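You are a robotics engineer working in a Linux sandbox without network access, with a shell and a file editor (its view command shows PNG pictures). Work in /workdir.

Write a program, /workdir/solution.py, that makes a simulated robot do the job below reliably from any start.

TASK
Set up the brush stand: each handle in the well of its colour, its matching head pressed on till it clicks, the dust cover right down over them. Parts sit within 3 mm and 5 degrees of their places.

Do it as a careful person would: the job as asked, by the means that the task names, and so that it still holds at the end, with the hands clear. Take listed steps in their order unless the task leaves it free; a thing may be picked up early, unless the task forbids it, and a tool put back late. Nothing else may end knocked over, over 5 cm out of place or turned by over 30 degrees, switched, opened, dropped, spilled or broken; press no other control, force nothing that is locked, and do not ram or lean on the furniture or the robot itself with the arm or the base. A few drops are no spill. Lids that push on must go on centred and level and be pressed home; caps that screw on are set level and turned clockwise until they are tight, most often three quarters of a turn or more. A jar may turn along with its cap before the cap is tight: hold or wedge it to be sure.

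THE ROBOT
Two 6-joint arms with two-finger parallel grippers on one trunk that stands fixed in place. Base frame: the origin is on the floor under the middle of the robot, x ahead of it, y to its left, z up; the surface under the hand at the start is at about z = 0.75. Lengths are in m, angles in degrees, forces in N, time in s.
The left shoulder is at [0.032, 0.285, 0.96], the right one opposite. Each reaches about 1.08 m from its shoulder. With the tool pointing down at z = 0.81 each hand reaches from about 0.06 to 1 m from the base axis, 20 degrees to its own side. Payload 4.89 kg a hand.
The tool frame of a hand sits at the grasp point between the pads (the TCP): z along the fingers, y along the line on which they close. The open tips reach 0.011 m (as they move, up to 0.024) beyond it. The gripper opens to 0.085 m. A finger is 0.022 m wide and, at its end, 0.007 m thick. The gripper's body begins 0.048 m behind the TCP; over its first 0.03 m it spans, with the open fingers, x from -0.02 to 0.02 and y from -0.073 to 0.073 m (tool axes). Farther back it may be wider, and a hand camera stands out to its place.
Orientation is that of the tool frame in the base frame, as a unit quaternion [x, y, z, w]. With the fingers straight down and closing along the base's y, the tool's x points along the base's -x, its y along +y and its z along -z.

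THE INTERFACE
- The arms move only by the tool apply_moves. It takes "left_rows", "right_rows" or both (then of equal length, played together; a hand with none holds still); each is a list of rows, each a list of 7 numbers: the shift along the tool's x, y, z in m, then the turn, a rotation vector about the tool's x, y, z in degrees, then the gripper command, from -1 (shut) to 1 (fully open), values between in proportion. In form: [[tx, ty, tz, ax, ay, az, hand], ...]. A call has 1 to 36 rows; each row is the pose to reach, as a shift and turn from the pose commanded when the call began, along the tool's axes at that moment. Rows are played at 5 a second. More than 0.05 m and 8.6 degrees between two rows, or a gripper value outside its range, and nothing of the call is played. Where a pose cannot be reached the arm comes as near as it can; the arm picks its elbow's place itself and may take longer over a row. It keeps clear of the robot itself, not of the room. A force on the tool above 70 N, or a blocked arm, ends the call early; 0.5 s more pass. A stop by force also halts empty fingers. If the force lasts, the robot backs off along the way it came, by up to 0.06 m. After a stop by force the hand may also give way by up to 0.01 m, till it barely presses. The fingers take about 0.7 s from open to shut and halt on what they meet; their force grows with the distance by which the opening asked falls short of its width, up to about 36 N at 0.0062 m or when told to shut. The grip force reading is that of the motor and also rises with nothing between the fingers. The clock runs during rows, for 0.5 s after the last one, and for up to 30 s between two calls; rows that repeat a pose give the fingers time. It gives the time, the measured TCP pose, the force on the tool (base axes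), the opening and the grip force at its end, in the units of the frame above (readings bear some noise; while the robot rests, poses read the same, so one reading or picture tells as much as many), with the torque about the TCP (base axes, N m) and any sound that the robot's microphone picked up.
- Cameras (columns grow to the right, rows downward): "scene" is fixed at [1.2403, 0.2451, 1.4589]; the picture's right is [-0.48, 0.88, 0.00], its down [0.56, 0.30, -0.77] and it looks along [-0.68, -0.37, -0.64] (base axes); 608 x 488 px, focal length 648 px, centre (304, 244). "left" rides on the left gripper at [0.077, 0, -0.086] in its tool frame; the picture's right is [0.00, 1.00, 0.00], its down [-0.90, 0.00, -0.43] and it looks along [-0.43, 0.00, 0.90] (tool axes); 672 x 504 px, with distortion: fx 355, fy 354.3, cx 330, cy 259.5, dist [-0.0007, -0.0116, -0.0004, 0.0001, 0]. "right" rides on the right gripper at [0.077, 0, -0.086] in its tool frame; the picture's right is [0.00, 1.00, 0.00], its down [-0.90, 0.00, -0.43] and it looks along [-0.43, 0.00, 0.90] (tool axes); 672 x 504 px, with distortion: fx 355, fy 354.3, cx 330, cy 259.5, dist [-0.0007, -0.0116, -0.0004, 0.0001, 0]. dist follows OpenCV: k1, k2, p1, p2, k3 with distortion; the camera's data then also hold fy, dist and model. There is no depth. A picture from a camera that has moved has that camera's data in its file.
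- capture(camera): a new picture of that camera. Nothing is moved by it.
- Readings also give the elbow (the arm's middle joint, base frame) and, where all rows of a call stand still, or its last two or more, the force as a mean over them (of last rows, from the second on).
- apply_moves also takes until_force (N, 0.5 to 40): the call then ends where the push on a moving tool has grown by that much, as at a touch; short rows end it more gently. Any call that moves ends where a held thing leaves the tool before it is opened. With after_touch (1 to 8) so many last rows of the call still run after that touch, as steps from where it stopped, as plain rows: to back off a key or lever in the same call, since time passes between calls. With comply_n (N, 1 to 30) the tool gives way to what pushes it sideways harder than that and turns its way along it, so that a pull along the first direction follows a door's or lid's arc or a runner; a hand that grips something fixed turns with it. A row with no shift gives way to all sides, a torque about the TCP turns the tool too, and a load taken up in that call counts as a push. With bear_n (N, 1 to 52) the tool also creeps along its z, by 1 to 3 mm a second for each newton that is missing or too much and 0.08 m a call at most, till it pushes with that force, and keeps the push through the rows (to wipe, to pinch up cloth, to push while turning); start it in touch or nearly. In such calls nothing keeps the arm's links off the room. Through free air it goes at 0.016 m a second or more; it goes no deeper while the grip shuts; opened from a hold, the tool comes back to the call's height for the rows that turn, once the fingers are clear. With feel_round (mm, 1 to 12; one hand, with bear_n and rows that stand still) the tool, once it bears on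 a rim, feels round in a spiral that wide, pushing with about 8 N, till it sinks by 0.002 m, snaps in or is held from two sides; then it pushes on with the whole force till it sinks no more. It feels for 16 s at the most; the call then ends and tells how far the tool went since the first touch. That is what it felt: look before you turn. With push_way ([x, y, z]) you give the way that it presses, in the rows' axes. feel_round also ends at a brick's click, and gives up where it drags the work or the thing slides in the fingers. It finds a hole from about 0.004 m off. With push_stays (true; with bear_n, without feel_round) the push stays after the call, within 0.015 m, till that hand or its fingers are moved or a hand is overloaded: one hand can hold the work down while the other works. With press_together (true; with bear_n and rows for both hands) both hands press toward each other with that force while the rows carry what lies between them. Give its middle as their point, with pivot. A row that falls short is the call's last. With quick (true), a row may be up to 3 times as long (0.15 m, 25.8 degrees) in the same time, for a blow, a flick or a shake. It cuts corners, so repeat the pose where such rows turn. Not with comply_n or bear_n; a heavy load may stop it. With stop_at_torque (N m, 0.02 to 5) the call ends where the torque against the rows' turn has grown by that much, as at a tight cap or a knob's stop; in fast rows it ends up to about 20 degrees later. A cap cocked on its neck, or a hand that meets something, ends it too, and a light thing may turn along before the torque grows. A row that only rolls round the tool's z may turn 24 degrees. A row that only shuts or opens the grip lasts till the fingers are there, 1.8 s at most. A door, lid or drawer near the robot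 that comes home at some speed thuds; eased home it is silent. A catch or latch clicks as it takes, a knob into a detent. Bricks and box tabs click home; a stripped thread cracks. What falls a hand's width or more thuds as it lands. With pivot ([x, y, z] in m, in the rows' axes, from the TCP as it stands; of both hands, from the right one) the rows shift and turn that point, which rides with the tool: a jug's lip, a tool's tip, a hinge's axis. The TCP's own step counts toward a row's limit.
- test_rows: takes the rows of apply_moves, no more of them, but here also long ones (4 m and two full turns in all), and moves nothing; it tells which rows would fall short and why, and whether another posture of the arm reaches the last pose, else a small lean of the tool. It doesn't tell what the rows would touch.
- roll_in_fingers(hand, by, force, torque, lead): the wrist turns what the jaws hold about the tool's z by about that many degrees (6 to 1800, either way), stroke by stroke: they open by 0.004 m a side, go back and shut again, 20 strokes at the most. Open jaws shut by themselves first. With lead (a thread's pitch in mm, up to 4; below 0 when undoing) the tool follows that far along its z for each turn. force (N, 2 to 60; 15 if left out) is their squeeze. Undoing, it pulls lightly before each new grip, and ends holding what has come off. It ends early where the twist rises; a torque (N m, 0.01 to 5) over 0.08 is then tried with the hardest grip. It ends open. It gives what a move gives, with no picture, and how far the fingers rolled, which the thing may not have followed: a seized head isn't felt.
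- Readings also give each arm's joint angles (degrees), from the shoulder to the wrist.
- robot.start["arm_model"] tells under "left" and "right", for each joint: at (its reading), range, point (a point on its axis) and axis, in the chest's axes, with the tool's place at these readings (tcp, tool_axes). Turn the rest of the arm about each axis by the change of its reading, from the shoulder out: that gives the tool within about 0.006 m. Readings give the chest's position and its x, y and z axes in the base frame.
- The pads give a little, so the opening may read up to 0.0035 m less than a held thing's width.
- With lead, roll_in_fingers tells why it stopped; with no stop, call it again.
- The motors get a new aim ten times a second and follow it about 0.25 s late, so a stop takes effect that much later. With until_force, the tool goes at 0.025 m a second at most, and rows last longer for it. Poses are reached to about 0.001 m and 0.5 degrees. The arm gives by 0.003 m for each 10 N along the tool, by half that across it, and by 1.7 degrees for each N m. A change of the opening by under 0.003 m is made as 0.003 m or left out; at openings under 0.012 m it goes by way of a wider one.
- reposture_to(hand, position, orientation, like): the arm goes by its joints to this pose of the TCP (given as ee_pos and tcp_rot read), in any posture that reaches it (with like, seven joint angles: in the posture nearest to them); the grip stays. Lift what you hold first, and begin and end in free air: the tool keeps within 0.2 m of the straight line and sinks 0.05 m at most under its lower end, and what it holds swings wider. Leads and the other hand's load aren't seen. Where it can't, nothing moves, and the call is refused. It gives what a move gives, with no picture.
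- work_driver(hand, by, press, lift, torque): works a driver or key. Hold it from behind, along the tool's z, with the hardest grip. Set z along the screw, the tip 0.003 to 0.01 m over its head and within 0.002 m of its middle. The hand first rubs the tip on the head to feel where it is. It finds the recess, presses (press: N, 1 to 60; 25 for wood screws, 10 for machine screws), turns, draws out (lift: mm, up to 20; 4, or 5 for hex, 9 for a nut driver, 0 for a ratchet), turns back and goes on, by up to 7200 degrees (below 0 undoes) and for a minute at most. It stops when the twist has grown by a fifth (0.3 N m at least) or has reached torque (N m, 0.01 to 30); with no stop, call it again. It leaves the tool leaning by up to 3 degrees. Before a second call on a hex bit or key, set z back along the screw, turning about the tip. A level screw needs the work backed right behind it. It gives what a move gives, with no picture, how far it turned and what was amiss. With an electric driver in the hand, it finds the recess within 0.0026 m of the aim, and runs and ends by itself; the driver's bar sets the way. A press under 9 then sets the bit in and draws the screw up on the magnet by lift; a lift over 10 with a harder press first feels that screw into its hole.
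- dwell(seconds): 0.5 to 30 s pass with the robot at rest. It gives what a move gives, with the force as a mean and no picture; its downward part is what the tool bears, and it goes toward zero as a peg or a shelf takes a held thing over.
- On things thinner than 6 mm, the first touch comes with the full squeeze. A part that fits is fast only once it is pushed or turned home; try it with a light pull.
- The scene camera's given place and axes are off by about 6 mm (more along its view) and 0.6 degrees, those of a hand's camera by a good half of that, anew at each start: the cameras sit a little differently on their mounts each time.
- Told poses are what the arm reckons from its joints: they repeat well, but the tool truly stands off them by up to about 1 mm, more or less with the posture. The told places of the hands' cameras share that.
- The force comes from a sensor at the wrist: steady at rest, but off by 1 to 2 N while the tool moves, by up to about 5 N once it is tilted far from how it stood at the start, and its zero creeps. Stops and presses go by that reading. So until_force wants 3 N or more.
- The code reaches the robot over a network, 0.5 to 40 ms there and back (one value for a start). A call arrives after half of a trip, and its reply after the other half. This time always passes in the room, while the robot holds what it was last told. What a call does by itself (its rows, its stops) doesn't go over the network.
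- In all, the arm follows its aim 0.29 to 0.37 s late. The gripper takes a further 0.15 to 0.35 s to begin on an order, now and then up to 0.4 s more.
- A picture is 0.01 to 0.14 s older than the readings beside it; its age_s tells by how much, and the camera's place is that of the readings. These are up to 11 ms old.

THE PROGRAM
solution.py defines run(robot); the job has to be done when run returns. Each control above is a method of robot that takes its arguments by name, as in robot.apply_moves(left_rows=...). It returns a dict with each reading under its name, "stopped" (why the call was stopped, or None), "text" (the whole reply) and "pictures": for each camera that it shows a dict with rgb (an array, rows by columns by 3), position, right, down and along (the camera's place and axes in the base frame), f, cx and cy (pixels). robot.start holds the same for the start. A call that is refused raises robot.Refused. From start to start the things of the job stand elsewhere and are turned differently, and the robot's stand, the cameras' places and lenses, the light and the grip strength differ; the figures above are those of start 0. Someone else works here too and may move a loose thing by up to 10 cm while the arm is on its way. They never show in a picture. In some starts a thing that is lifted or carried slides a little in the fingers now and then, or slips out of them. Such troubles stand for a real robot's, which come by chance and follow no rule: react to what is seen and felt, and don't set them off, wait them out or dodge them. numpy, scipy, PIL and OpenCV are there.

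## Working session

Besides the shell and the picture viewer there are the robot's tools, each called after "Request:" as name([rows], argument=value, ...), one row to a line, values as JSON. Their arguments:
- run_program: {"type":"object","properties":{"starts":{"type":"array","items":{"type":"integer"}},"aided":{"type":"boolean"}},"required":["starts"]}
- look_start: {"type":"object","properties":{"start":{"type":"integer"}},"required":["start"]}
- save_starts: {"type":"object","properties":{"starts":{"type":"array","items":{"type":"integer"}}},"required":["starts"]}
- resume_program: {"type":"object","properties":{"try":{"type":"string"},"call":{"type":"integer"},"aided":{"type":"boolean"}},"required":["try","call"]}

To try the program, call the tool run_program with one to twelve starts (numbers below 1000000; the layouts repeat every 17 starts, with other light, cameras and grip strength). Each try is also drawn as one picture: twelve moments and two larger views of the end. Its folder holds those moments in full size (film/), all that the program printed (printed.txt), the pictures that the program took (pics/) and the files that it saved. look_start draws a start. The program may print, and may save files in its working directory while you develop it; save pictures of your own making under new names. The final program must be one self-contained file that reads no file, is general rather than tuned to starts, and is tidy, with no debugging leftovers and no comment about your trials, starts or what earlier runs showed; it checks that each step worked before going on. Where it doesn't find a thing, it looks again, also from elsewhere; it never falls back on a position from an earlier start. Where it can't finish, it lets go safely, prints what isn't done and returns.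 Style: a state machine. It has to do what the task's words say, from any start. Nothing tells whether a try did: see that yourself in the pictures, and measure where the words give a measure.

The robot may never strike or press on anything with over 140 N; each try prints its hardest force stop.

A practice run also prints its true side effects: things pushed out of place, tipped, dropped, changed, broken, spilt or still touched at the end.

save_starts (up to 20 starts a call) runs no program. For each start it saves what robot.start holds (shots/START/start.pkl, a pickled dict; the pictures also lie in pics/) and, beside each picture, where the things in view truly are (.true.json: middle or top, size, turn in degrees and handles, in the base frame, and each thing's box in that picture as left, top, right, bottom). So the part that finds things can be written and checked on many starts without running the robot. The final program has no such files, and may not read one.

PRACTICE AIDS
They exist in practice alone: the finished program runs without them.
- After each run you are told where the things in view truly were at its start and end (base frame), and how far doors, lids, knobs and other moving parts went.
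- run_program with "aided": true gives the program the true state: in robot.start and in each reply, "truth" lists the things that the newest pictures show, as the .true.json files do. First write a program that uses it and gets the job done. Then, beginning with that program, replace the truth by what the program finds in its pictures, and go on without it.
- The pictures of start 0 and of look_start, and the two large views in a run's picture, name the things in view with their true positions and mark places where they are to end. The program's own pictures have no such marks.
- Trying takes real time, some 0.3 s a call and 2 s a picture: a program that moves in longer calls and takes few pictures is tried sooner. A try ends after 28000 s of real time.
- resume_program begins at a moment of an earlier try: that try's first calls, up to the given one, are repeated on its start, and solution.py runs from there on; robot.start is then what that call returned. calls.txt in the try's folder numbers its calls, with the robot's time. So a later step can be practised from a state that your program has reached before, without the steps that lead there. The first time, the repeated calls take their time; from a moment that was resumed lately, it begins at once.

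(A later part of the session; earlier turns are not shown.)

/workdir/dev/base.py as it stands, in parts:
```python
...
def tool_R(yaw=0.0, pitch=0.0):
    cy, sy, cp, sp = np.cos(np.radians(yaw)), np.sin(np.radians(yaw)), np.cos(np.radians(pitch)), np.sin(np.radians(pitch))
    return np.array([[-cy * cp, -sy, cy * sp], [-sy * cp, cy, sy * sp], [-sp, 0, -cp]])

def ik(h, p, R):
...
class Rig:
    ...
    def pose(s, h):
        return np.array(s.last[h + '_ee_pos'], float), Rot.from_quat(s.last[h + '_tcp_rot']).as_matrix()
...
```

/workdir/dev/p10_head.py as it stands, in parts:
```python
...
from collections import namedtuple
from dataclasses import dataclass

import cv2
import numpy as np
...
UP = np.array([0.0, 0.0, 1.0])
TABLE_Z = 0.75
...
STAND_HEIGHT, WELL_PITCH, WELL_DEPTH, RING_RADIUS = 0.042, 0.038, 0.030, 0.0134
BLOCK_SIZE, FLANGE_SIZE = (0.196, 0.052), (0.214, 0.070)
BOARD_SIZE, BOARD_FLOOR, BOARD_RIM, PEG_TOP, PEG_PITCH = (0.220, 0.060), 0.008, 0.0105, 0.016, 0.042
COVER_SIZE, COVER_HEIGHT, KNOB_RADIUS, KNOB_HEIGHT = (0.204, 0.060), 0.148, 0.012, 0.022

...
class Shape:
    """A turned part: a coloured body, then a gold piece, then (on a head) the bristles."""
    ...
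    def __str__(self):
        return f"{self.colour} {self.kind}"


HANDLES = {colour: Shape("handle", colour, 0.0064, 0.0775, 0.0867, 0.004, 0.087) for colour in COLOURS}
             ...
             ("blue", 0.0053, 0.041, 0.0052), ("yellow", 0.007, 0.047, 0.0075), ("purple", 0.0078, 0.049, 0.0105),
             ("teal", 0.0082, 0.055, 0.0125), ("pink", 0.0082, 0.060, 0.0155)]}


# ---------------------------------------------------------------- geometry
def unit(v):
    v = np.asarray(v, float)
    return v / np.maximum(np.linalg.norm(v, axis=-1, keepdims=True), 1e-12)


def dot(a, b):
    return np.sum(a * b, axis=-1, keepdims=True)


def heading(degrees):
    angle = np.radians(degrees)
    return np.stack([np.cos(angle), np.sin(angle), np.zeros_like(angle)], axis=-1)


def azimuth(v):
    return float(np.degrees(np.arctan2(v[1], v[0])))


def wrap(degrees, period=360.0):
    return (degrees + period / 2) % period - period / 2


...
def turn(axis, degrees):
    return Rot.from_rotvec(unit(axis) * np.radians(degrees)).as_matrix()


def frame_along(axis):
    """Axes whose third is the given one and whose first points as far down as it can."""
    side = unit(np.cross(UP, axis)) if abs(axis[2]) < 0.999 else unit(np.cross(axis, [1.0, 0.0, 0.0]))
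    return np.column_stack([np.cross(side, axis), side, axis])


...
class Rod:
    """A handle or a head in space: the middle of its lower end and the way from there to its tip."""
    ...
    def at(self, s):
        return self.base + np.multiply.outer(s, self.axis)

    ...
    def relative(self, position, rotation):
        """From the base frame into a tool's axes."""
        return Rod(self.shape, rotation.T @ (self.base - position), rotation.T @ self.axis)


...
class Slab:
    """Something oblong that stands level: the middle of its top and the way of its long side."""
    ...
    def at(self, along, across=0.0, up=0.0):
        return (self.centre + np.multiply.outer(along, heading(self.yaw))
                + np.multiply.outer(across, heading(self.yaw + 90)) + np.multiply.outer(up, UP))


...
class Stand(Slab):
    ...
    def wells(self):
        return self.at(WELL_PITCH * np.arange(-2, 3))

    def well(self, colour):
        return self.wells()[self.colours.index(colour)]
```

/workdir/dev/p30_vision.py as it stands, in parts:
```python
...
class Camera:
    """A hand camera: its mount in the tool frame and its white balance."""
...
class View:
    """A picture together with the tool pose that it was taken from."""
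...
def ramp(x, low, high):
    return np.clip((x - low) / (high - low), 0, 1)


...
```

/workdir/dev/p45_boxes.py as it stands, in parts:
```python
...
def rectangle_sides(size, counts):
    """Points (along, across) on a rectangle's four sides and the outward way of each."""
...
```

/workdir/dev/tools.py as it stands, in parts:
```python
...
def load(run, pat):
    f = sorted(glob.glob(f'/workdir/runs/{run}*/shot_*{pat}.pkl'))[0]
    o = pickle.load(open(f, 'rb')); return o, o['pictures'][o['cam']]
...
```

```bash
cd /workdir; df -h . | tail -1; du -sh runs; ls runs/005_start0/pics | head -8; python3 - <<'E'
import pickle,numpy as np
for n in [0,1,4,9,12,18,33,35]:
    s=pickle.load(open(f'shots/{n}/start.pkl','rb'))
    print(n,{k:s[k] for k in s if k.startswith('chest')}, s['right_joint angles'])
print([k for k in s]); print(s['arm_model']['right'] if len(str(s['arm_model']['right']))<1500 else list(s['arm_model']['right']))
E
grep -h -i "stop" runs/005_start0/printed.txt | head -2 | cut -c1-600; head -5 runs/005_start0/calls.txt | cut -c1-200
```

```text
/dev/vda        252G  1.8G   80G   3% /
258M	runs
000_left.json
000_left.png
000_right.json
000_right.png
000_scene.json
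000_scene.png
004_right.json
004_right.png
0 {'chest position': [-0.0, 0.0001, 0.9601], 'chest axes': [[1.0, -0.0002, 0.0], [0.0002, 1.0, 0.0], [0.0, 0.0, 1.0]]} [-3.1, 11.6, 0.0, 90.1, 101.7, 90.0, -3.1]
1 {'chest position': [-0.0002, 0.0, 0.96], 'chest axes': [[1.0, -0.0002, 0.0], [0.0002, 1.0, 0.0], [0.0, 0.0, 1.0]]} [0.3, 16.3, 0.0, 85.5, 101.8, 90.0, 0.3]
4 {'chest position': [0.0, 0.0001, 0.9599], 'chest axes': [[1.0, -0.0002, 0.0], [0.0002, 1.0, 0.0], [0.0, 0.0, 1.0]]} [15.8, 12.2, 0.0, 81.9, 94.1, 90.0, 15.8]
9 {'chest position': [0.0001, 0.0, 0.96], 'chest axes': [[1.0, -0.0002, 0.0], [0.0002, 1.0, 0.0], [0.0, 0.0, 1.0]]} [-6.4, 16.4, 0.0, 90.8, 107.5, 90.2, -6.4]
12 {'chest position': [0.0, -0.0001, 0.96], 'chest axes': [[1.0, -0.0002, 0.0], [0.0002, 1.0, 0.0], [0.0, 0.0, 1.0]]} [-3.0, 18.0, 0.0, 82.3, 100.2, 90.0, -2.9]
18 {'chest position': [0.0001, -0.0001, 0.96], 'chest axes': [[1.0, -0.0002, 0.0], [0.0002, 1.0, 0.0], [0.0, 0.0, 1.0]]} [6.3, 16.0, 0.0, 87.3, 103.2, 90.0, 6.4]
33 {'chest position': [-0.0, 0.0, 0.96], 'chest axes': [[1.0, -0.0002, 0.0], [0.0002, 1.0, 0.0], [0.0, 0.0, 1.0]]} [5.4, -3.7, 0.0, 102.8, 99.1, 90.0, 5.4]
35 {'chest position': [0.0, -0.0001, 0.96], 'chest axes': [[1.0, -0.0002, 0.0], [0.0002, 1.0, 0.0], [0.0, 0.0, 1.0]]} [7.2, -0.8, 0.0, 106.2, 105.5, 90.0, 7.2]
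['stopped', 'text', 'time_s', 'left_ee_pos', 'left_tcp_rot', 'left_force', 'left_moment', 'left_gripper_width', 'left_finger_force', 'left_joint angles', 'left_elbow', 'right_ee_pos', 'right_tcp_rot', 'right_force', 'right_moment', 'right_gripper_width', 'right_finger_force', 'right_joint angles', 'right_elbow', 'chest position', 'chest axes', 'pictures', 'arm_model']
{'at': [7.19, -0.75, 0.0, 106.21, 105.52, 89.97, 7.16], 'range': [[-170.0, 170.0], [-95.0, 112.0], [0.0, 0.0], [2.0, 164.0], [-66.0, 273.0], [-170.0, 170.0], [-175.0, 175.0]], 'point': [[0.06, -0.42, 0.0], [0.0427, -0.2831, 0.0], [0.0427, -0.2831, 0.0], [0.0536, -0.4138, 0.425], [0.4284, -0.3665, 0.3205], [0.4126, -0.2405, 0.3205], [0.5119, -0.2279, 0.2206]], 'axis': [[0.0, 0.0, 1.0], [-0.1251, 0.9921, 0.0], [0.0, 0.0, 0.0], [-0.1251, 0.9921, 0.0], [0.1251, -0.9921, 0.0], [-0.9921, -0.1251, -0.0012], [0.0011, 0.0007, -1.0]], 'slides': [False, False, False, False, False, False, False], 'tcp': [0.512, -0.2278, 0.0786], 'tool_axes': [[-1.0, -0.0004, -0.0011], [-0.0004, 1.0, 0.0007], [0.0011, 0.0007, -1.0]]}
r t=61.8 at [ 837.3 -204.4  832.5] err [-0.2 -0.  15.7] [-0.2  0.1 -0.1] F [-0.5, 0.6, 1.1] M [-0.07, -0.18, -0.1] w 0.0128 ff 36.0 ["stopped in row 12 (right hand): the force on the tool changed by as much as was asked; the commanded pose now lies on the row's line, as far along as the tool got"]
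down r t=61.8 at [ 837.3 -204.4  832.5] err [ -0.2  -0.  -29.3] [-0.2  0.1 -0.1] F [-0.5, 0.6, 1.1] M [-0.07, -0.18, -0.1] w 0.0128 ff 36.0 ["stopped in row 12 (right hand): the force on the tool changed by as much as was asked; the commanded pose now lies on the row's line, as far along as the tool got"]
1 2.5 s apply_moves
2 5.1 s apply_moves
3 5.1 s capture
4 7.2 s apply_moves
5 7.2 s capture
```

```bash
cd /workdir/dev; cat > p20_robot.py <<'E'


# ---------------------------------------------------------------- the robot's build

ARM_BASE = np.array([0.06, -0.42, 0.96])
MIRROR = {"right": np.array([1.0, 1.0, 1.0]), "left": np.array([1.0, -1.0, 1.0])}
UPPER_ARM, FOREARM, WRIST_OFFSET, WRIST_LINK, TOOL_LENGTH = 0.425, 0.392, 0.134, 0.1, 0.242
FULL_OPENING, PAD_WIDTH = 0.085, 0.022
CAMERA_PLACE, CAMERA_LEAN = np.array([0.077, 0.0, -0.086]), 25.5

Posture = namedtuple("Posture", "wrist_angles strain balls")


def tool_rotation(yaw, pitch):
    """The tool pointing down, its fingers leaning ahead by pitch (the camera behind them), turned by yaw."""
    ahead, angle = heading(yaw), np.radians(pitch)
    z = ahead * np.sin(angle) - UP * np.cos(angle)
    y = np.cross(UP, ahead)
    return np.column_stack([np.cross(y, z), y, z])


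def posture(hand, positions, rotations):
    """How the arm stands at tool poses: angles that give the tool's turn, its strain and balls on its links.

    The strain grows as the arm nears its limits and is infinite beyond them."""
    mirror = MIRROR[hand]
    x, z = rotations[..., 0] * mirror, rotations[..., 2] * mirror
    wrist = positions * mirror - TOOL_LENGTH * z - ARM_BASE
    distance = np.maximum(np.hypot(wrist[..., 0], wrist[..., 1]), 0.2)
    pan = np.degrees(np.arctan2(wrist[..., 1], wrist[..., 0]) - np.arcsin(WRIST_OFFSET / distance))
    ahead, side = heading(pan), heading(pan + 90)
    lean, swing = np.arctan2(dot(z, ahead), -z[..., 2:]), np.arccos(np.clip(dot(z, side), -1, 1))
    spur = ahead * np.cos(lean) + UP * np.sin(lean)
    roll = np.arctan2(-dot(x, np.cross(z, spur)), -dot(x, spur))
    corner = wrist - WRIST_LINK * spur
    out, high = dot(corner, ahead), corner[..., 2:]
    bend = np.arccos(np.clip((out ** 2 + high ** 2 - UPPER_ARM ** 2 - FOREARM ** 2) / (2 * UPPER_ARM * FOREARM), -1, 1))
    shoulder = np.arctan2(out, high) - np.arctan2(FOREARM * np.sin(bend), UPPER_ARM + FOREARM * np.cos(bend))
    elbow = UPPER_ARM * (ahead * np.sin(shoulder) + UP * np.cos(shoulder))
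    forearm_end = corner - WRIST_OFFSET * side
    balls = [wrist, corner] + [forearm_end + part * (elbow - forearm_end) for part in (0, 0.17, 0.34, 0.5)]
    lean, swing, roll, bend, shoulder = (np.degrees(angle[..., 0]) for angle in (lean, swing, roll, bend, shoulder))
    margins = np.stack([(bend - 14) / 32, (150 - bend) / 15, (170 - np.abs(roll)) / 8,
                        (70 - np.abs(swing - 90)) / 15, (shoulder + bend + lean - 15) / 15]).min(axis=0)
    strain = np.where(margins > 0, (1 - np.clip(margins, 0, 1)) ** 2, np.inf)
    return Posture(np.stack([pan, lean, swing, roll], axis=-1), strain, (np.stack(balls, axis=-2) + ARM_BASE) * mirror)


def rotations_from(hand, wrist_angles):
    """The tool's turn at the angles that posture() gives."""
    pan = wrist_angles[..., 0]
    lean, swing, roll = (np.radians(wrist_angles[..., k:k + 1]) for k in (1, 2, 3))
    ahead, side = heading(pan), heading(pan + 90)
    z = side * np.cos(swing) + np.sin(swing) * (ahead * np.sin(lean) - UP * np.cos(lean))
    spur = ahead * np.cos(lean) + UP * np.sin(lean)
    x, z = -(spur * np.cos(roll) + np.cross(z, spur) * np.sin(roll)) * MIRROR[hand], z * MIRROR[hand]
    return np.stack([x, np.cross(z, x), z], axis=-1)


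def tip_depth(opening):
    """How far the fingertips reach beyond the TCP."""
    return 0.024 - 0.013 * (opening / FULL_OPENING) ** 2.5


def finger_boxes(opening):
    """Pad, fingertip, finger and link of each side as boxes (two opposite corners) in the tool frame."""
    half, tip = opening / 2, tip_depth(opening)
    one = np.array([((-0.011, half, tip - 0.038), (0.011, half + 0.0075, tip)),
                    ((-0.007, half, tip - 0.038), (0.007, half + 0.014, tip - 0.007)),
                    ((-0.014, half + 0.002, tip - 0.059), (0.014, half + 0.030, tip - 0.038)),
                    ((-0.020, 0.010, -0.085), (0.020, max(0.066, half + 0.032), tip - 0.064))])
    return np.concatenate([one, one * [1, -1, 1]])


def box_points(box, spacing):
    """Points on the faces of a box, at most the spacing apart."""
    counts = np.ceil(np.abs(np.subtract(*box)) / spacing).astype(int) + 1
    steps = np.array(list(itertools.product(*[np.linspace(0, 1, n) for n in counts])))
    return box[0] + steps[np.any(steps % 1 == 0, axis=1)] * np.subtract(box[1], box[0])


def finger_corners(opening):
    return [box_points(box, 1.0) for box in finger_boxes(opening)]


@lru_cache(maxsize=None)
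def hand_balls(opening):
    """The hand as balls in the tool frame (x, y, z, radius); those far from the fingertips include a margin."""
    parts = [(box_points(box, spacing), margin) for box, (spacing, margin) in
             zip(finger_boxes(opening), [(0.0056, 0.0), (0.008, 0.0), (0.011, 0.002), (0.021, 0.006)] * 2)]
    parts.append((box_points(np.array([(-0.056, -0.02, -0.124), (-0.031, 0.02, -0.085)]), 0.021), 0.006))
    camera = [(0.067, -0.098), (0.089, -0.087), (0.1, -0.108), (0.078, -0.119), (0.058, -0.125), (0.045, -0.11)]
    parts.append((np.array([(x, y, z) for x, z in camera for y in (-0.013, 0.013)]), 0.007))
    parts.append((np.outer([-0.115, -0.14, -0.17, -0.2], UP), 0.046))
    return np.concatenate([np.column_stack([points, np.full(len(points), radius)]) for points, radius in parts])
E
cat > p50_room.py <<'E'


# ---------------------------------------------------------------- what stands on the table

Solid = namedtuple("Solid", "centre axes half radius")


def capsule(start, end, radius):
    length = np.linalg.norm(end - start)
    return Solid((start + end) / 2, frame_along((end - start) / length if length else UP), UP * length / 2, radius)


def block(slab, size, low, high, along=0.0, across=0.0):
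    """A box that is turned like the slab, between two heights above its centre."""
    return Solid(slab.at(along, across, (low + high) / 2), turn(UP, slab.yaw), np.array([*size, high - low]) / 2, 0.0)


def rod_solids(rod):
    shape = rod.shape
    if not shape.tuft_radius:
        return [capsule(rod.at(0.004), rod.at(shape.length - 0.004), shape.radius)]
    widest = shape.length - shape.tuft_radius
    neck = (shape.gold_end + widest) / 2
    return [capsule(rod.at(0.004), rod.at(shape.gold_end), shape.radius + 0.0005),
            capsule(rod.at(neck), rod.at(neck), (shape.gold_radius + shape.tuft_radius) / 2 + 0.001),
            capsule(rod.at(widest), rod.at(widest), shape.tuft_radius + 0.001)]


def distances(solids, points):
    """From each point to the nearest of the solids; negative inside."""
    points = np.asarray(points, np.float32)
    flat, nearest = points.reshape(-1, 3).T.copy(), np.full(points.size // 3, np.inf, np.float32)
    for centre, axes, half, radius in solids:
        outside = np.abs(np.float32(axes.T) @ flat - np.float32(centre @ axes)[:, None]) - np.float32(half)[:, None]
        beyond = np.sqrt(np.square(np.maximum(outside, 0)).sum(axis=0))
        np.minimum(nearest, beyond + np.minimum(outside.max(axis=0), 0) - radius, out=nearest)
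    return nearest.reshape(points.shape[:-1])


def ball_clearance(solids, balls, positions, rotations):
    """For each tool pose, the least distance from the solids of balls that ride with the tool."""
    points = positions[..., None, :] + balls[:, :3] @ np.swapaxes(rotations, -1, -2)
    return (distances(solids, points) - balls[:, 3]).min(axis=-1)


def clearance(solids, hand, opening, positions, rotations):
    """For each tool pose, the least distance of the hand and the arm from the solids."""
    arm = distances(solids, posture(hand, positions, rotations).balls).min(axis=-1) - 0.062
    return np.minimum(arm, ball_clearance(solids, hand_balls(round(opening, 3)), positions, rotations))


class Room:
    """Where the things of the job were last seen."""

    def __init__(self):
        self.table_z = TABLE_Z
        self.stand = self.board = self.cover = None
        self.rods = {}
        self.cups = {}
        self.seated = {}

    def set_stand(self, stand):
        self.stand, self.table_z = stand, stand.centre[2] - STAND_HEIGHT

    def seat(self, shape):
        """A part's place in the finished stand, as its handle was seen to stand there."""
        if shape == KNOB:
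            return Rod(KNOB, self.stand.centre + (COVER_HEIGHT - WELL_DEPTH) * UP, UP)
        foot = self.stand.well(shape.colour) - WELL_DEPTH * UP + self.seated.get(HANDLES[shape.colour], 0.0)
        return Rod(shape, foot + (shape.kind == "head") * HANDLES[shape.colour].body_end * UP, UP)

    def place_of(self, shape):
        if shape == KNOB:
            return self.cover and Rod(KNOB, self.cover.centre - KNOB_HEIGHT * UP, UP)
        return self.seat(shape) if shape in self.seated else self.rods.get(shape)

    def landmarks(self):
        """Points that are known to lie over the table."""
        points = [rod.base for rod in self.rods.values()] + list(self.cups.values())
        for slab, size in [(self.stand, FLANGE_SIZE), (self.board, BOARD_SIZE), (self.cover, COVER_SIZE)]:
            if slab:
                points += list(slab.at(*rectangle_sides(size, (2, 0))[0].T))
        return np.array(points)

    def solids(self, without=None):
        """Everything to keep clear of, but for one part."""
        solids = [block(Slab(self.table_z * UP, 0.0), (4.0, 4.0), -1.0, 0.0)]
        if self.stand:
            solids += [block(self.stand, BLOCK_SIZE, -STAND_HEIGHT, 0.0),
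                       block(self.stand, FLANGE_SIZE, -STAND_HEIGHT, -WELL_DEPTH)]
        if self.board:
            (length, width), floor = BOARD_SIZE, BOARD_FLOOR - BOARD_RIM
            solids.append(block(self.board, BOARD_SIZE, -BOARD_RIM, floor))
            for sign in (-1, 1):
                solids += [block(self.board, (length, 0.004), floor, 0.0005, across=sign * (width / 2 - 0.002)),
                           block(self.board, (0.004, width), floor, 0.0005, along=sign * (length / 2 - 0.002))]
            pegs = self.board.at(PEG_PITCH * np.arange(-2, 3), 0.0, floor)
            solids += [capsule(peg, peg + (PEG_TOP - BOARD_FLOOR - 0.003) * UP, 0.004) for peg in pegs]
        solids += [capsule(foot, foot + 0.014 * UP, 0.013) for foot in self.cups.values()]
        if self.cover and without != KNOB:
            solids += self.cover_solids()
        for shape in {**self.rods, **self.seated}:
            if shape not in (without, KNOB):
                solids += rod_solids(self.place_of(shape))
        return solids

    def cover_solids(self):
        return [block(self.cover, COVER_SIZE, -KNOB_HEIGHT - COVER_HEIGHT, -KNOB_HEIGHT),
                capsule(self.cover.centre - KNOB_HEIGHT * UP, self.cover.centre - 0.008 * UP, KNOB_RADIUS + 0.002)]

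    def backdrop(self):
        """A wall just behind the things of the job: other things stand there, and the hands have no business."""
        if not self.stand:
            return []
        rear = [*self.stand.wells(), *(rod.base for rod in self.rods.values())]
        rear += [self.cover.centre] if self.cover else []
        wall = Slab(np.array([max(point[0] for point in rear) + 0.55, 0.0, self.table_z]), 0.0)
        return [block(wall, (1.0, 4.0), 0.0, 1.0)]
E
cat > p60_arm.py <<'E'


# ---------------------------------------------------------------- moving an arm

class Trouble(Exception):
    """A step did not go as it should."""


@dataclass
class Load:
    """What a hand holds, in its tool frame. The side is the cover's long way."""
    rod: Rod
    side: np.ndarray
    width: float

    def balls(self):
        shape = self.rod.shape
        if shape == KNOB:
            half = np.array([*COVER_SIZE, 0.0]) / 2
            axes = np.stack([self.side, np.cross(self.rod.axis, self.side), self.rod.axis])
            points = self.rod.base + box_points(np.array([-half - COVER_HEIGHT * UP, half]), 0.02) @ axes
            return np.column_stack([points, np.zeros(len(points))])
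        s = np.linspace(shape.radius, shape.length - max(shape.radius, shape.tuft_radius), 9)
        return np.column_stack([self.rod.at(s), np.linspace(shape.radius, max(shape.radius, shape.tuft_radius), 9)])


class Arm:
    """One arm with its hand camera. The aim is the pose last commanded, from which rows are counted."""

    def __init__(self, robot, hand, room):
        self.robot, self.hand, self.room = robot, hand, room
        self.take_readings(robot.start)
        self.aim, self.aim_rotation = self.position, self.rotation
        self.opening = FULL_OPENING
        self.camera = Camera(robot.start["pictures"][hand], self.position, self.rotation)
        self.calibrated = False
        self.load = None

    def take_readings(self, reply):
        self.position = np.array(reply[f"{self.hand}_ee_pos"], float)
        self.rotation = Rot.from_quat(reply[f"{self.hand}_tcp_rot"]).as_matrix()
        self.width = reply[f"{self.hand}_gripper_width"]
        self.text = reply["text"]

    def natural_yaw(self, point):
        return azimuth(point - ARM_BASE * MIRROR[self.hand])

    def holds(self):
        """Whether the fingers still stand apart on something."""
        return self.opening == 0 and self.width > 0.005

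    def view(self):
        picture = self.robot.capture(camera=self.hand)["pictures"][self.hand]
        return View(picture, self.camera, self.position, self.rotation, self.width)

    def play(self, positions, rotations, **options):
        """Send poses as the rows of one call; gives the reason why it was stopped, if it was."""
        shifts = (positions - self.aim) @ self.aim_rotation
        turns = Rot.from_matrix(self.aim_rotation.T @ rotations).as_rotvec(degrees=True)
        rows = np.column_stack([shifts, turns, np.full(len(shifts), 2 * self.opening / FULL_OPENING - 1)])
        reply = self.robot.apply_moves(**{f"{self.hand}_rows": rows.tolist()}, **options)
        self.take_readings(reply)
        self.aim, self.aim_rotation = positions[-1], rotations[-1]
        return reply["stopped"]

    def follow_readings(self, share):
        """Take the aim to be nearer to the measured pose."""
        error = Rot.from_matrix(self.rotation @ self.aim_rotation.T).as_rotvec()
        self.aim = self.aim + share * (self.position - self.aim)
        self.aim_rotation = Rot.from_rotvec(share * error).as_matrix() @ self.aim_rotation

    def check_load(self):
        if self.load and not self.holds():
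            raise Trouble(f"the {self.load.rod.shape} slipped out of the fingers")

    def follow(self, positions, rotations):
        """Go through poses in free air and come to rest at the last."""
        while len(positions):
            turned = Rot.from_matrix(self.aim_rotation.T @ rotations[:34]).magnitude()
            count = int(np.argmax(np.append(turned, np.pi) > 2.5))
            rows = [*range(count)] + [count - 1] * 2 * (count == len(positions))
            stopped = self.play(positions[rows], rotations[rows])
            astray = np.linalg.norm(self.position - self.aim) > 0.006
            self.follow_readings(1.0 if stopped or astray else 0.4)
            self.check_load()
            if stopped or astray:
                raise Trouble(f"the {self.hand} arm did not get through: {stopped or 'it fell short'}")
            positions, rotations = positions[count:], rotations[count:]

    def line(self, position, rotation, step):
        rotation = self.aim_rotation if rotation is None else rotation
        swing = Rot.from_matrix(rotation @ self.aim_rotation.T).as_rotvec()
        count = int(np.ceil(max(np.linalg.norm(position - self.aim) / step, np.linalg.norm(swing) / 0.1, 1)))
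        parts = np.arange(1, count + 1)[:, None] / count
        return self.aim + parts * (position - self.aim), Rot.from_rotvec(parts * swing).as_matrix() @ self.aim_rotation

    def move(self, position, rotation=None, step=0.02):
        self.follow(*self.line(position, rotation, step))

    def touch(self, position, force, step=0.003):
        """Go straight toward a position until the push has grown by the force; tells whether it did."""
        start = self.aim
        positions, rotations = self.line(position, None, max(step, np.linalg.norm(position - start) / 35))
        stopped = self.play(positions, rotations, until_force=force)
        if stopped:
            way = unit(position - start)
            self.aim = start + way * ((self.position - start) @ way)
        self.check_load()
        return bool(stopped)

    def set_opening(self, opening):
        self.opening = float(np.clip(opening, 0, FULL_OPENING))
        self.play(np.tile(self.aim, (5, 1)), np.tile(self.aim_rotation, (5, 1, 1)))

    def clearance(self, positions, rotations, solids, opening=None):
        """For each pose, how far the arm, the hand and its load keep from the solids."""
        opening = (self.load.width if self.load else self.opening) if opening is None else opening
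        free = clearance(solids + self.room.backdrop(), self.hand, opening, positions, rotations)
        if self.load:
            free = np.minimum(free, ball_clearance(solids, self.load.balls(), positions, rotations))
        return free

    def path(self, corners, rotation):
        """Poses along straight legs; on the middle one the wrist's joints turn evenly to the new rotation."""
        step, degrees = (0.025, 5.5) if self.load else (0.04, 7.5)
        ends = posture(self.hand, np.array(corners[1:3]), np.array([self.aim_rotation, rotation])).wrist_angles
        fine = rotations_from(self.hand, np.linspace(*ends, 41))
        swept = 40 * np.degrees(Rot.from_matrix(np.swapaxes(fine[:-1], 1, 2) @ fine[1:]).magnitude().max())
        positions, angles = [], []
        for leg, (start, end) in enumerate(zip(corners, corners[1:])):
            count = int(np.ceil(max(np.linalg.norm(end - start) / step, (leg == 1) * max(swept / degrees, 1))))
            positions.append(np.linspace(start, end, count + 1)[1:])
            angles.append(np.linspace(ends[leg // 2], ends[(leg + 1) // 2], count + 1)[1:])
        return np.concatenate(positions), rotations_from(self.hand, np.concatenate(angles))

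    def travel(self, position, rotation, opening=None):
        """Go to a pose by the lowest way that keeps clear of everything known, setting the opening as it goes."""
        widest = None if opening is None else max(opening, self.opening)
        solids = self.room.solids()
        ends = np.array([self.aim, position])
        at_ends = self.clearance(ends, np.array([self.aim_rotation, rotation]), solids, widest)
        inward = [-heading(self.natural_yaw(end)) for end in ends]
        ways = [(ends[0], ends[1])]
        for rise, back in sorted(itertools.product((0, 0.03, 0.06, 0.1, 0.15, 0.2), (0, 0.05, 0.1, 0.17)),
                                 key=lambda way: way[0] + 2 * way[1]):
            ways.append([np.array([*end[:2], ends[:, 2].max() + rise]) + back * way for end, way in zip(ends, inward)])
        best = (-0.008, None)
        for way in ways:
            positions, rotations = self.path([ends[0], *way, ends[1]], rotation)
            if np.all(np.isfinite(posture(self.hand, positions, rotations).strain)):
                gone = np.linalg.norm(positions[:, None] - ends, axis=2)
                wanted = np.minimum((at_ends - 0.001 + 0.1 * gone).min(axis=1), 0.02)
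                spare = np.min(self.clearance(positions, rotations, solids, widest) - wanted)
                best = max(best, (spare, (positions, rotations)), key=lambda item: item[0])
                if spare >= 0:
                    break
        if best[1] is None:
            raise Trouble(f"the {self.hand} arm has no free way")
        self.opening = self.opening if opening is None else opening
        self.follow(*best[1])

    def viewpoints(self, target, wishes, part=None, opening=0.03):
        """For each wish (yaw, pitch, distance) the nearest free pose from which the camera sees the target."""
        grid = np.array(list(itertools.product(self.natural_yaw(target) + np.arange(-90, 91, 15),
                                               (-15, 0, 15, 28, 40, 50), (0.16, 0.19, 0.23, 0.28, 0.35, 0.44))))
        rotations = np.array([tool_rotation(yaw, pitch) for yaw, pitch, _ in grid])
        lean = np.radians(CAMERA_LEAN - 7)
        sights = rotations @ np.array([-np.sin(lean), 0.0, np.cos(lean)])
        positions = target - grid[:, 2:] * sights - rotations @ CAMERA_PLACE
        costs = posture(self.hand, positions, rotations).strain
        near = np.flatnonzero(np.isfinite(costs))
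        rays = target - sights[near, None] * np.arange(0.012, 0.15, 0.006)[:, None]
        costs[near] += 4 * (1 - ramp(distances(self.room.solids(part), rays).min(axis=1), -0.004, 0.006))
        poses, solids = [], self.room.solids()
        for wish in wishes:
            total = costs + np.linalg.norm((grid - wish) / [25, 18, 0.07], axis=1)
            order = np.argsort(total)[:min(len(near), 120)]
            for batch in np.array_split(order, 10):
                free = batch[self.clearance(positions[batch], rotations[batch], solids, opening) > 0.022]
                if len(free):
                    poses.append((positions[free[0]], rotations[free[0]]))
                    costs = costs + 4 * (1 - ramp(np.linalg.norm(sights - sights[free[0]], axis=1), 0.15, 0.55))
                    break
        return poses

    def look(self, target, wishes, part=None):
        """Pictures of a target from near the wished viewpoints."""
        opening = None if self.load else 0.03
        views = []
        for position, rotation in self.viewpoints(target, wishes, part, opening):
            self.travel(position, rotation, opening)
            views.append(self.view())
        return views

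    def park(self):
        position, rotation = np.array([0.5, -0.46, 1.08]) * MIRROR[self.hand], tool_rotation(0.0, 5.0)
        if np.linalg.norm(position - self.aim) > 0.01:
            self.travel(position, rotation)
E
python3 - <<'E'
s=open('/workdir/dev/p10_head.py').read()
s=s.replace("from dataclasses import dataclass\n","from dataclasses import dataclass\nfrom functools import lru_cache\n")
s=s.replace('''        return f"{self.colour} {self.kind}"
''','''        return "dust cover" if self.kind == "cover" else f"{self.colour} {self.kind}"
''')
s=s.replace('''0.060, 0.0155)]}
''','''0.060, 0.0155)]}
KNOB = Shape("cover", "gold", KNOB_RADIUS, KNOB_HEIGHT, KNOB_HEIGHT, KNOB_RADIUS, KNOB_HEIGHT)
''')
open('/workdir/dev/p10_head.py','w').write(s)
E
cat > t2.py <<'E'
from lib import *
import base
rng=np.random.default_rng(0)
for h in ['right','left']:
  for k in range(4):
    R=tool_rotation(rng.uniform(-120,120),rng.uniform(-20,60)); p=np.array([rng.uniform(.6,.85),rng.uniform(-.2,.2),.85])
    P=posture(h,p,R); print(base.ik(h,p,R),P.wrist_angles,P.strain,np.abs(rotations_from(h,P.wrist_angles)-R).max()<1e-9)
print(len(hand_balls(.022)), np.abs(base.tool_R(20,30)-tool_rotation(20,30)).max())
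E
python3 t2.py
```

```text
[  9.1   24.62   0.   106.34 132.41  89.36 -23.76] [  9.1    1.45  89.36 -23.76] 0.0 True
[ 16.11  53.71   0.    80.29 168.31  46.74 -45.12] [ 16.11  34.31  46.74 -45.12] 0.0 True
[  5.26  47.27   0.   103.04 205.    85.74  -3.01] [ 5.26 54.69 85.74 -3.01] 0.0 True
[ 16.96  51.61   0.    58.02 103.2  106.11 -67.9 ] [ 16.96  -6.43 106.11 -67.9 ] 0.0 True
[ 32.44  52.79   0.    55.65  96.42 110.13 121.74] [ 32.44 -12.02 110.13 121.74] 0.0 True
[ 20.4   49.67   0.    62.46 112.63 100.05 -92.85] [ 20.4    0.5  100.05 -92.85] 0.0 True
[  8.57  49.47   0.    65.16 123.3   96.3   35.79] [ 8.57  8.66 96.3  35.79] 0.0 True
[ 32.51  57.58   0.    54.38 119.95 121.13  74.81] [ 32.51   7.99 121.13  74.81] 0.0 True
506 0.0
```

```bash
cd /workdir/dev; cat > p70_plan.py <<'E'


# ---------------------------------------------------------------- choosing how to hold a part

APPROACH, FINGER_GAP = 0.045, 0.004
LIFT = {"handle": 0.04, "head": 0.025, "cover": 0.025}
HOVER = {"handle": 0.055, "head": 0.035, "cover": 0.152}


@dataclass
class Grasp:
    """A tool pose from which to close on a rod. The lean is the angle between the fingers and the rod."""
    position: np.ndarray
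    rotation: np.ndarray
    width: float
    lean: float
    cost: float
    gap: float = FINGER_GAP

    @property
    def opening(self):
        return self.width + 2 * self.gap


def side_grasp(rod, out, lean, bite, s, cost, gap=FINGER_GAP):
    """Fingers that come from the side out and end at s, bite beyond the axis; the camera is toward the base."""
    cos, sin, width = np.cos(np.radians(lean)), np.sin(np.radians(lean)), 2 * rod.shape.radius
    x, z = cos * out - sin * rod.axis, -cos * rod.axis - sin * out
    position = rod.at(s) - (bite - PAD_WIDTH / 2 * abs(cos)) * out - tip_depth(width) * z
    return Grasp(position, np.column_stack([x, np.cross(z, x), z]), width, lean, cost, gap)


def height_over_support(rod, s):
    """How high the axis of a lying rod is, at s, over its lowest point."""
    shape, level = rod.shape, np.hypot(*rod.axis[:2])
    far = (shape.length - shape.tuft_radius, shape.tuft_radius) if shape.tuft_radius else (shape.body_end, shape.radius)
    return rod.at(s)[2] - min(rod.base[2] - shape.radius * level, rod.at(far[0])[2] - far[1])


def upright_grasps(rod):
    """Heads are held by the sleeve, under their bristles; handles above the depth of the well."""
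    lowest, deepest, leans = {"handle": (0.044, 0.016, {35: 0.0, 45: 0.1, 55: 0.3}),
                              "head": (0.002, 0.008, {55: 0.0, 62: 0.2, 47: 0.3}),
                              "cover": (0.003, 0.015, {25: 0.0, 35: 0.1, 45: 0.3, 55: 0.6})}[rod.shape.kind]
    for (lean, cost), yaw in itertools.product(leans.items(), range(-80, 81, 10)):
        out = unit(np.cross(rod.axis, heading(yaw + 90)))
        bite = min(PAD_WIDTH * np.cos(np.radians(lean)) - 0.001, deepest)
        s = lowest + PAD_WIDTH / 2 * np.sin(np.radians(lean))
        yield side_grasp(rod, out, lean, bite, s, cost + abs(yaw) / 300, FINGER_GAP + 0.003 * (rod.shape == KNOB))


def lying_grasps(rod, leans):
    """From above, with the fingertips as near to what the rod lies on as they can go."""
    out = -frame_along(rod.axis)[:, 0]
    places = {0.006: 0.0, 0.003: 0.2, 0.009: 0.2, 0.0: 0.6} if rod.shape.kind == "head" else {0.055: 0.0, 0.063: 0.3}
    for (lean, lean_cost), (s, place_cost), gap in itertools.product(leans.items(), places.items(), (0.004, 0.002)):
        deepest = min(height_over_support(rod, s + 0.009 * np.sign(90 - lean)) - 0.0008, 0.008)
        for bite in (deepest, 0.0035):
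            cost = lean_cost + place_cost + 200 * (FINGER_GAP - gap) + 400 * max(0.0055 - bite, 0)
            yield side_grasp(rod, out, lean, bite, s, cost, gap)


def shifting_grasps(rod):
    """Holds that serve only to lay a rod down elsewhere: at any lean, or a head by its two ends."""
    grasps = list(lying_grasps(rod, {90: 0.0, 75: 0.1, 105: 0.1, 60: 0.3, 120: 0.3}))
    if rod.shape.kind == "head":
        down, side, _ = frame_along(rod.axis).T
        rotation, length = np.column_stack([np.cross(rod.axis, down), rod.axis, down]), rod.shape.length
        bite = min(height_over_support(rod, 0.0), height_over_support(rod, length)) - 0.0015
        for aside in (0.0, -0.004, 0.004, -0.007, 0.007):
            position = rod.at(length / 2) + aside * side + (min(bite, 0.005) - tip_depth(length)) * down
            grasps.append(Grasp(position, rotation, length, 90, 1.0 + 80 * abs(aside)))
    return grasps + [replace(grasp, rotation=grasp.rotation * [-1, -1, 1]) for grasp in grasps]


def load_of(rod, room, position, rotation, width):
    """The rod as it lies in fingers that have closed on it at this pose and drawn it to their middle."""
    held = rod.relative(position, rotation)
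    if abs(held.axis[1]) > 0.7:
        held.base = held.base - held.at(rod.shape.length / 2) * [0, 1, 0]
        side = rotation.T @ np.cross(UP, rod.axis)
    else:
        held = Rod(rod.shape, held.base * [1, 0, 1], unit(held.axis * [1, 0, 1]))
        side = rotation.T @ heading(room.cover.yaw) if rod.shape == KNOB else np.array([0.0, 1.0, 0.0])
    return Load(held, unit(side - held.axis * (side @ held.axis)), width)


def carrying_poses(load, bases, axes, sides):
    """The tool poses at which the load has these bases, axes and sides."""
    axes, sides = np.broadcast_arrays(axes, sides)
    rotations = (np.stack([sides, np.cross(axes, sides), axes], axis=-1)
                 @ np.stack([load.side, np.cross(load.rod.axis, load.side), load.rod.axis]))
    return bases - rotations @ load.rod.base, rotations


def visit_costs(hand, solids, opening, positions, rotations, rise):
    """What it costs to be at poses, to leave them straight up by rise and to leave them backward."""
    back = rotations[..., 2]
    places = np.stack([positions, positions + 0.004 * UP, positions + rise * UP,
                       positions - 0.02 * back, positions - APPROACH * back], axis=1)
    turns = np.repeat(rotations[:, None], 5, axis=1)
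    costs = 2 * posture(hand, places, turns).strain.max(axis=1)
    near = np.isfinite(costs)
    if near.any():
        free = clearance(solids, hand, opening, places[near], turns[near])
        costs[near] += np.where(free.min(axis=1) > 0.0002, 2 * (1 - ramp(free[:, 1:].min(axis=1), 0, 0.005)), np.inf)
    return costs


def plan_placing(hand, room, load):
    """The best way to hold the load at its seat: its cost and the way of the load's side."""
    shape, seat = load.rod.shape, room.seat(load.rod.shape)
    yaws = room.stand.yaw + np.array([0.0, 180.0]) if shape == KNOB else np.arange(10.0, 171.0, 8.0)
    positions, rotations = carrying_poses(load, seat.base, UP, heading(yaws))
    solids = room.solids(shape) if shape.kind != "head" else room.solids(shape, HANDLES[shape.colour])
    costs = visit_costs(hand, solids + room.backdrop(), load.width + 2 * FINGER_GAP, positions, rotations,
                        HOVER[shape.kind]) + np.abs(wrap(yaws - room.stand.yaw, 180)) / 150
    return costs.min(), heading(yaws[np.argmin(costs)])


def plan_laying(hand, room, load):
    """A free spot of the table at which to lay the load so that it is easy to take: cost, rod and side."""
    shape, landmarks = load.rod.shape, room.landmarks()
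    low, high = landmarks.min(axis=0), landmarks.max(axis=0)
    spots = np.array(list(itertools.product(np.arange(low[0] + 0.02, room.stand.centre[0], 0.02),
                                            np.arange(low[1], high[1], 0.02), [room.table_z + shape.radius])))
    solids = room.solids(shape)
    space = np.minimum(distances(solids[1:], spots.reshape(-1, 3)), 0.03 + shape.length / 2)
    nearness = 0.03 * np.linalg.norm(spots.reshape(-1, 3) - room.stand.centre, axis=1)
    spots = spots[np.argsort(nearness - space)[:6]]
    rise = np.arcsin((shape.tuft_radius - shape.radius) / (shape.length - shape.tuft_radius)) if shape.tuft_radius else 0
    yaws = np.tile(np.arange(0.0, 360.0, 30.0), len(spots))
    axes, sides = heading(yaws) * np.cos(rise) + UP * np.sin(rise), heading(yaws + 90)
    bases = np.repeat(spots, 12, axis=0) - axes * shape.length / 2
    bases[:, 2] = room.table_z + shape.radius
    positions, rotations = carrying_poses(load, bases + 0.012 * UP, axes, sides)
    solids += room.backdrop()
    costs = visit_costs(hand, solids, load.width + 2 * FINGER_GAP, positions, rotations, 0.03)
    retakes = [next(lying_grasps(Rod(shape, base, axis), {60: 0.0})) for base, axis in zip(bases, axes)]
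    positions, rotations = (np.array([getattr(grasp, name) for grasp in retakes]) for name in ("position", "rotation"))
    costs += np.min([visit_costs(other, solids, 0.022, positions + 0.002 * UP, rotations, 0.03) + (other != hand)
                     for other in MIRROR], axis=0) + np.abs(np.abs(wrap(yaws)) - 100) / 200
    best = int(np.argmin(costs))
    return costs[best], Rod(shape, bases[best], axes[best]), sides[best]


def plan_grasp(hand, room, rod, final):
    """The best grasp, or None; a final one also has to serve for putting the rod in its place."""
    if rod.upright:
        grasps = list(upright_grasps(rod)) if final else []
    else:
        grasps = list(lying_grasps(rod, {60: 0.0, 53: 0.2, 67: 0.1, 74: 0.4})) if final else shifting_grasps(rod)
    solids = room.solids(rod.shape) + room.backdrop()
    for opening in {grasp.opening for grasp in grasps}:
        alike = [grasp for grasp in grasps if grasp.opening == opening]
        costs = visit_costs(hand, solids, opening, np.array([grasp.position for grasp in alike]),
                            np.array([grasp.rotation for grasp in alike]), LIFT[rod.shape.kind])
        for grasp, cost in zip(alike, costs):
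            grasp.cost += cost
    best, placing = None, {}
    for grasp in sorted(grasps, key=lambda grasp: grasp.cost):
        if grasp.cost >= (best.cost if best else np.inf):
            break
        load = load_of(rod, room, grasp.position, grasp.rotation, grasp.width)
        key = tuple(np.round([*load.rod.axis, *load.side], 1))
        if key not in placing:
            placing[key] = (plan_placing if final else plan_laying)(hand, room, load)[0]
        grasp.cost += placing[key]
        if grasp.cost < (best.cost if best else np.inf):
            best = grasp
    return best
E
python3 - <<'E'
s=open('p10_head.py').read().replace("import dataclass\n","import dataclass, replace\n"); open('p10_head.py','w').write(s)
s=open('p50_room.py').read()
s=s.replace('''    def solids(self, without=None):
        """Everything to keep clear of, but for one part."""''','''    def solids(self, *without):
        """Everything to keep clear of, the table first, but for the given parts."""''')
s=s.replace("if self.cover and without != KNOB:","if self.cover and KNOB not in without:").replace("if shape not in (without, KNOB):","if shape not in (*without, KNOB):")
s=s.replace('''        solids += [capsule(foot, foot + 0.014 * UP, 0.013) for foot in self.cups.values()]
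''','''        if len(self.cups) > 1:
            feet = np.array(list(self.cups.values()))
            row = Slab(feet.mean(axis=0), azimuth(np.linalg.svd(feet - feet.mean(axis=0))[2][0]) % 180)
            solids.append(block(row, HANDLE_BOARD_SIZE, -BOARD_FLOOR, 0.0, across=-CUPS_AHEAD))
            solids += [capsule(foot, foot + 0.014 * UP, 0.013) for foot in feet]
''')
open('p50_room.py','w').write(s)
s=open('p10_head.py').read().replace("COVER_SIZE, COVER_HEIGHT, KNOB","HANDLE_BOARD_SIZE, CUPS_AHEAD = (0.235, 0.170), 0.051\nCOVER_SIZE, COVER_HEIGHT, KNOB",1); open('p10_head.py','w').write(s)
E
python3 - <<'E'
import json,glob
t=json.load(open('/workdir/shots/11/pics/000_scene.true.json'))
t=t if isinstance(t,list) else t[list(t)[0]]
for x in t:
    if 'head' in x['name']: print(x)
E
```

```text
Traceback (most recent call last):
  File "<stdin>", line 4, in <module>
TypeError: 'float' object is not iterable
```

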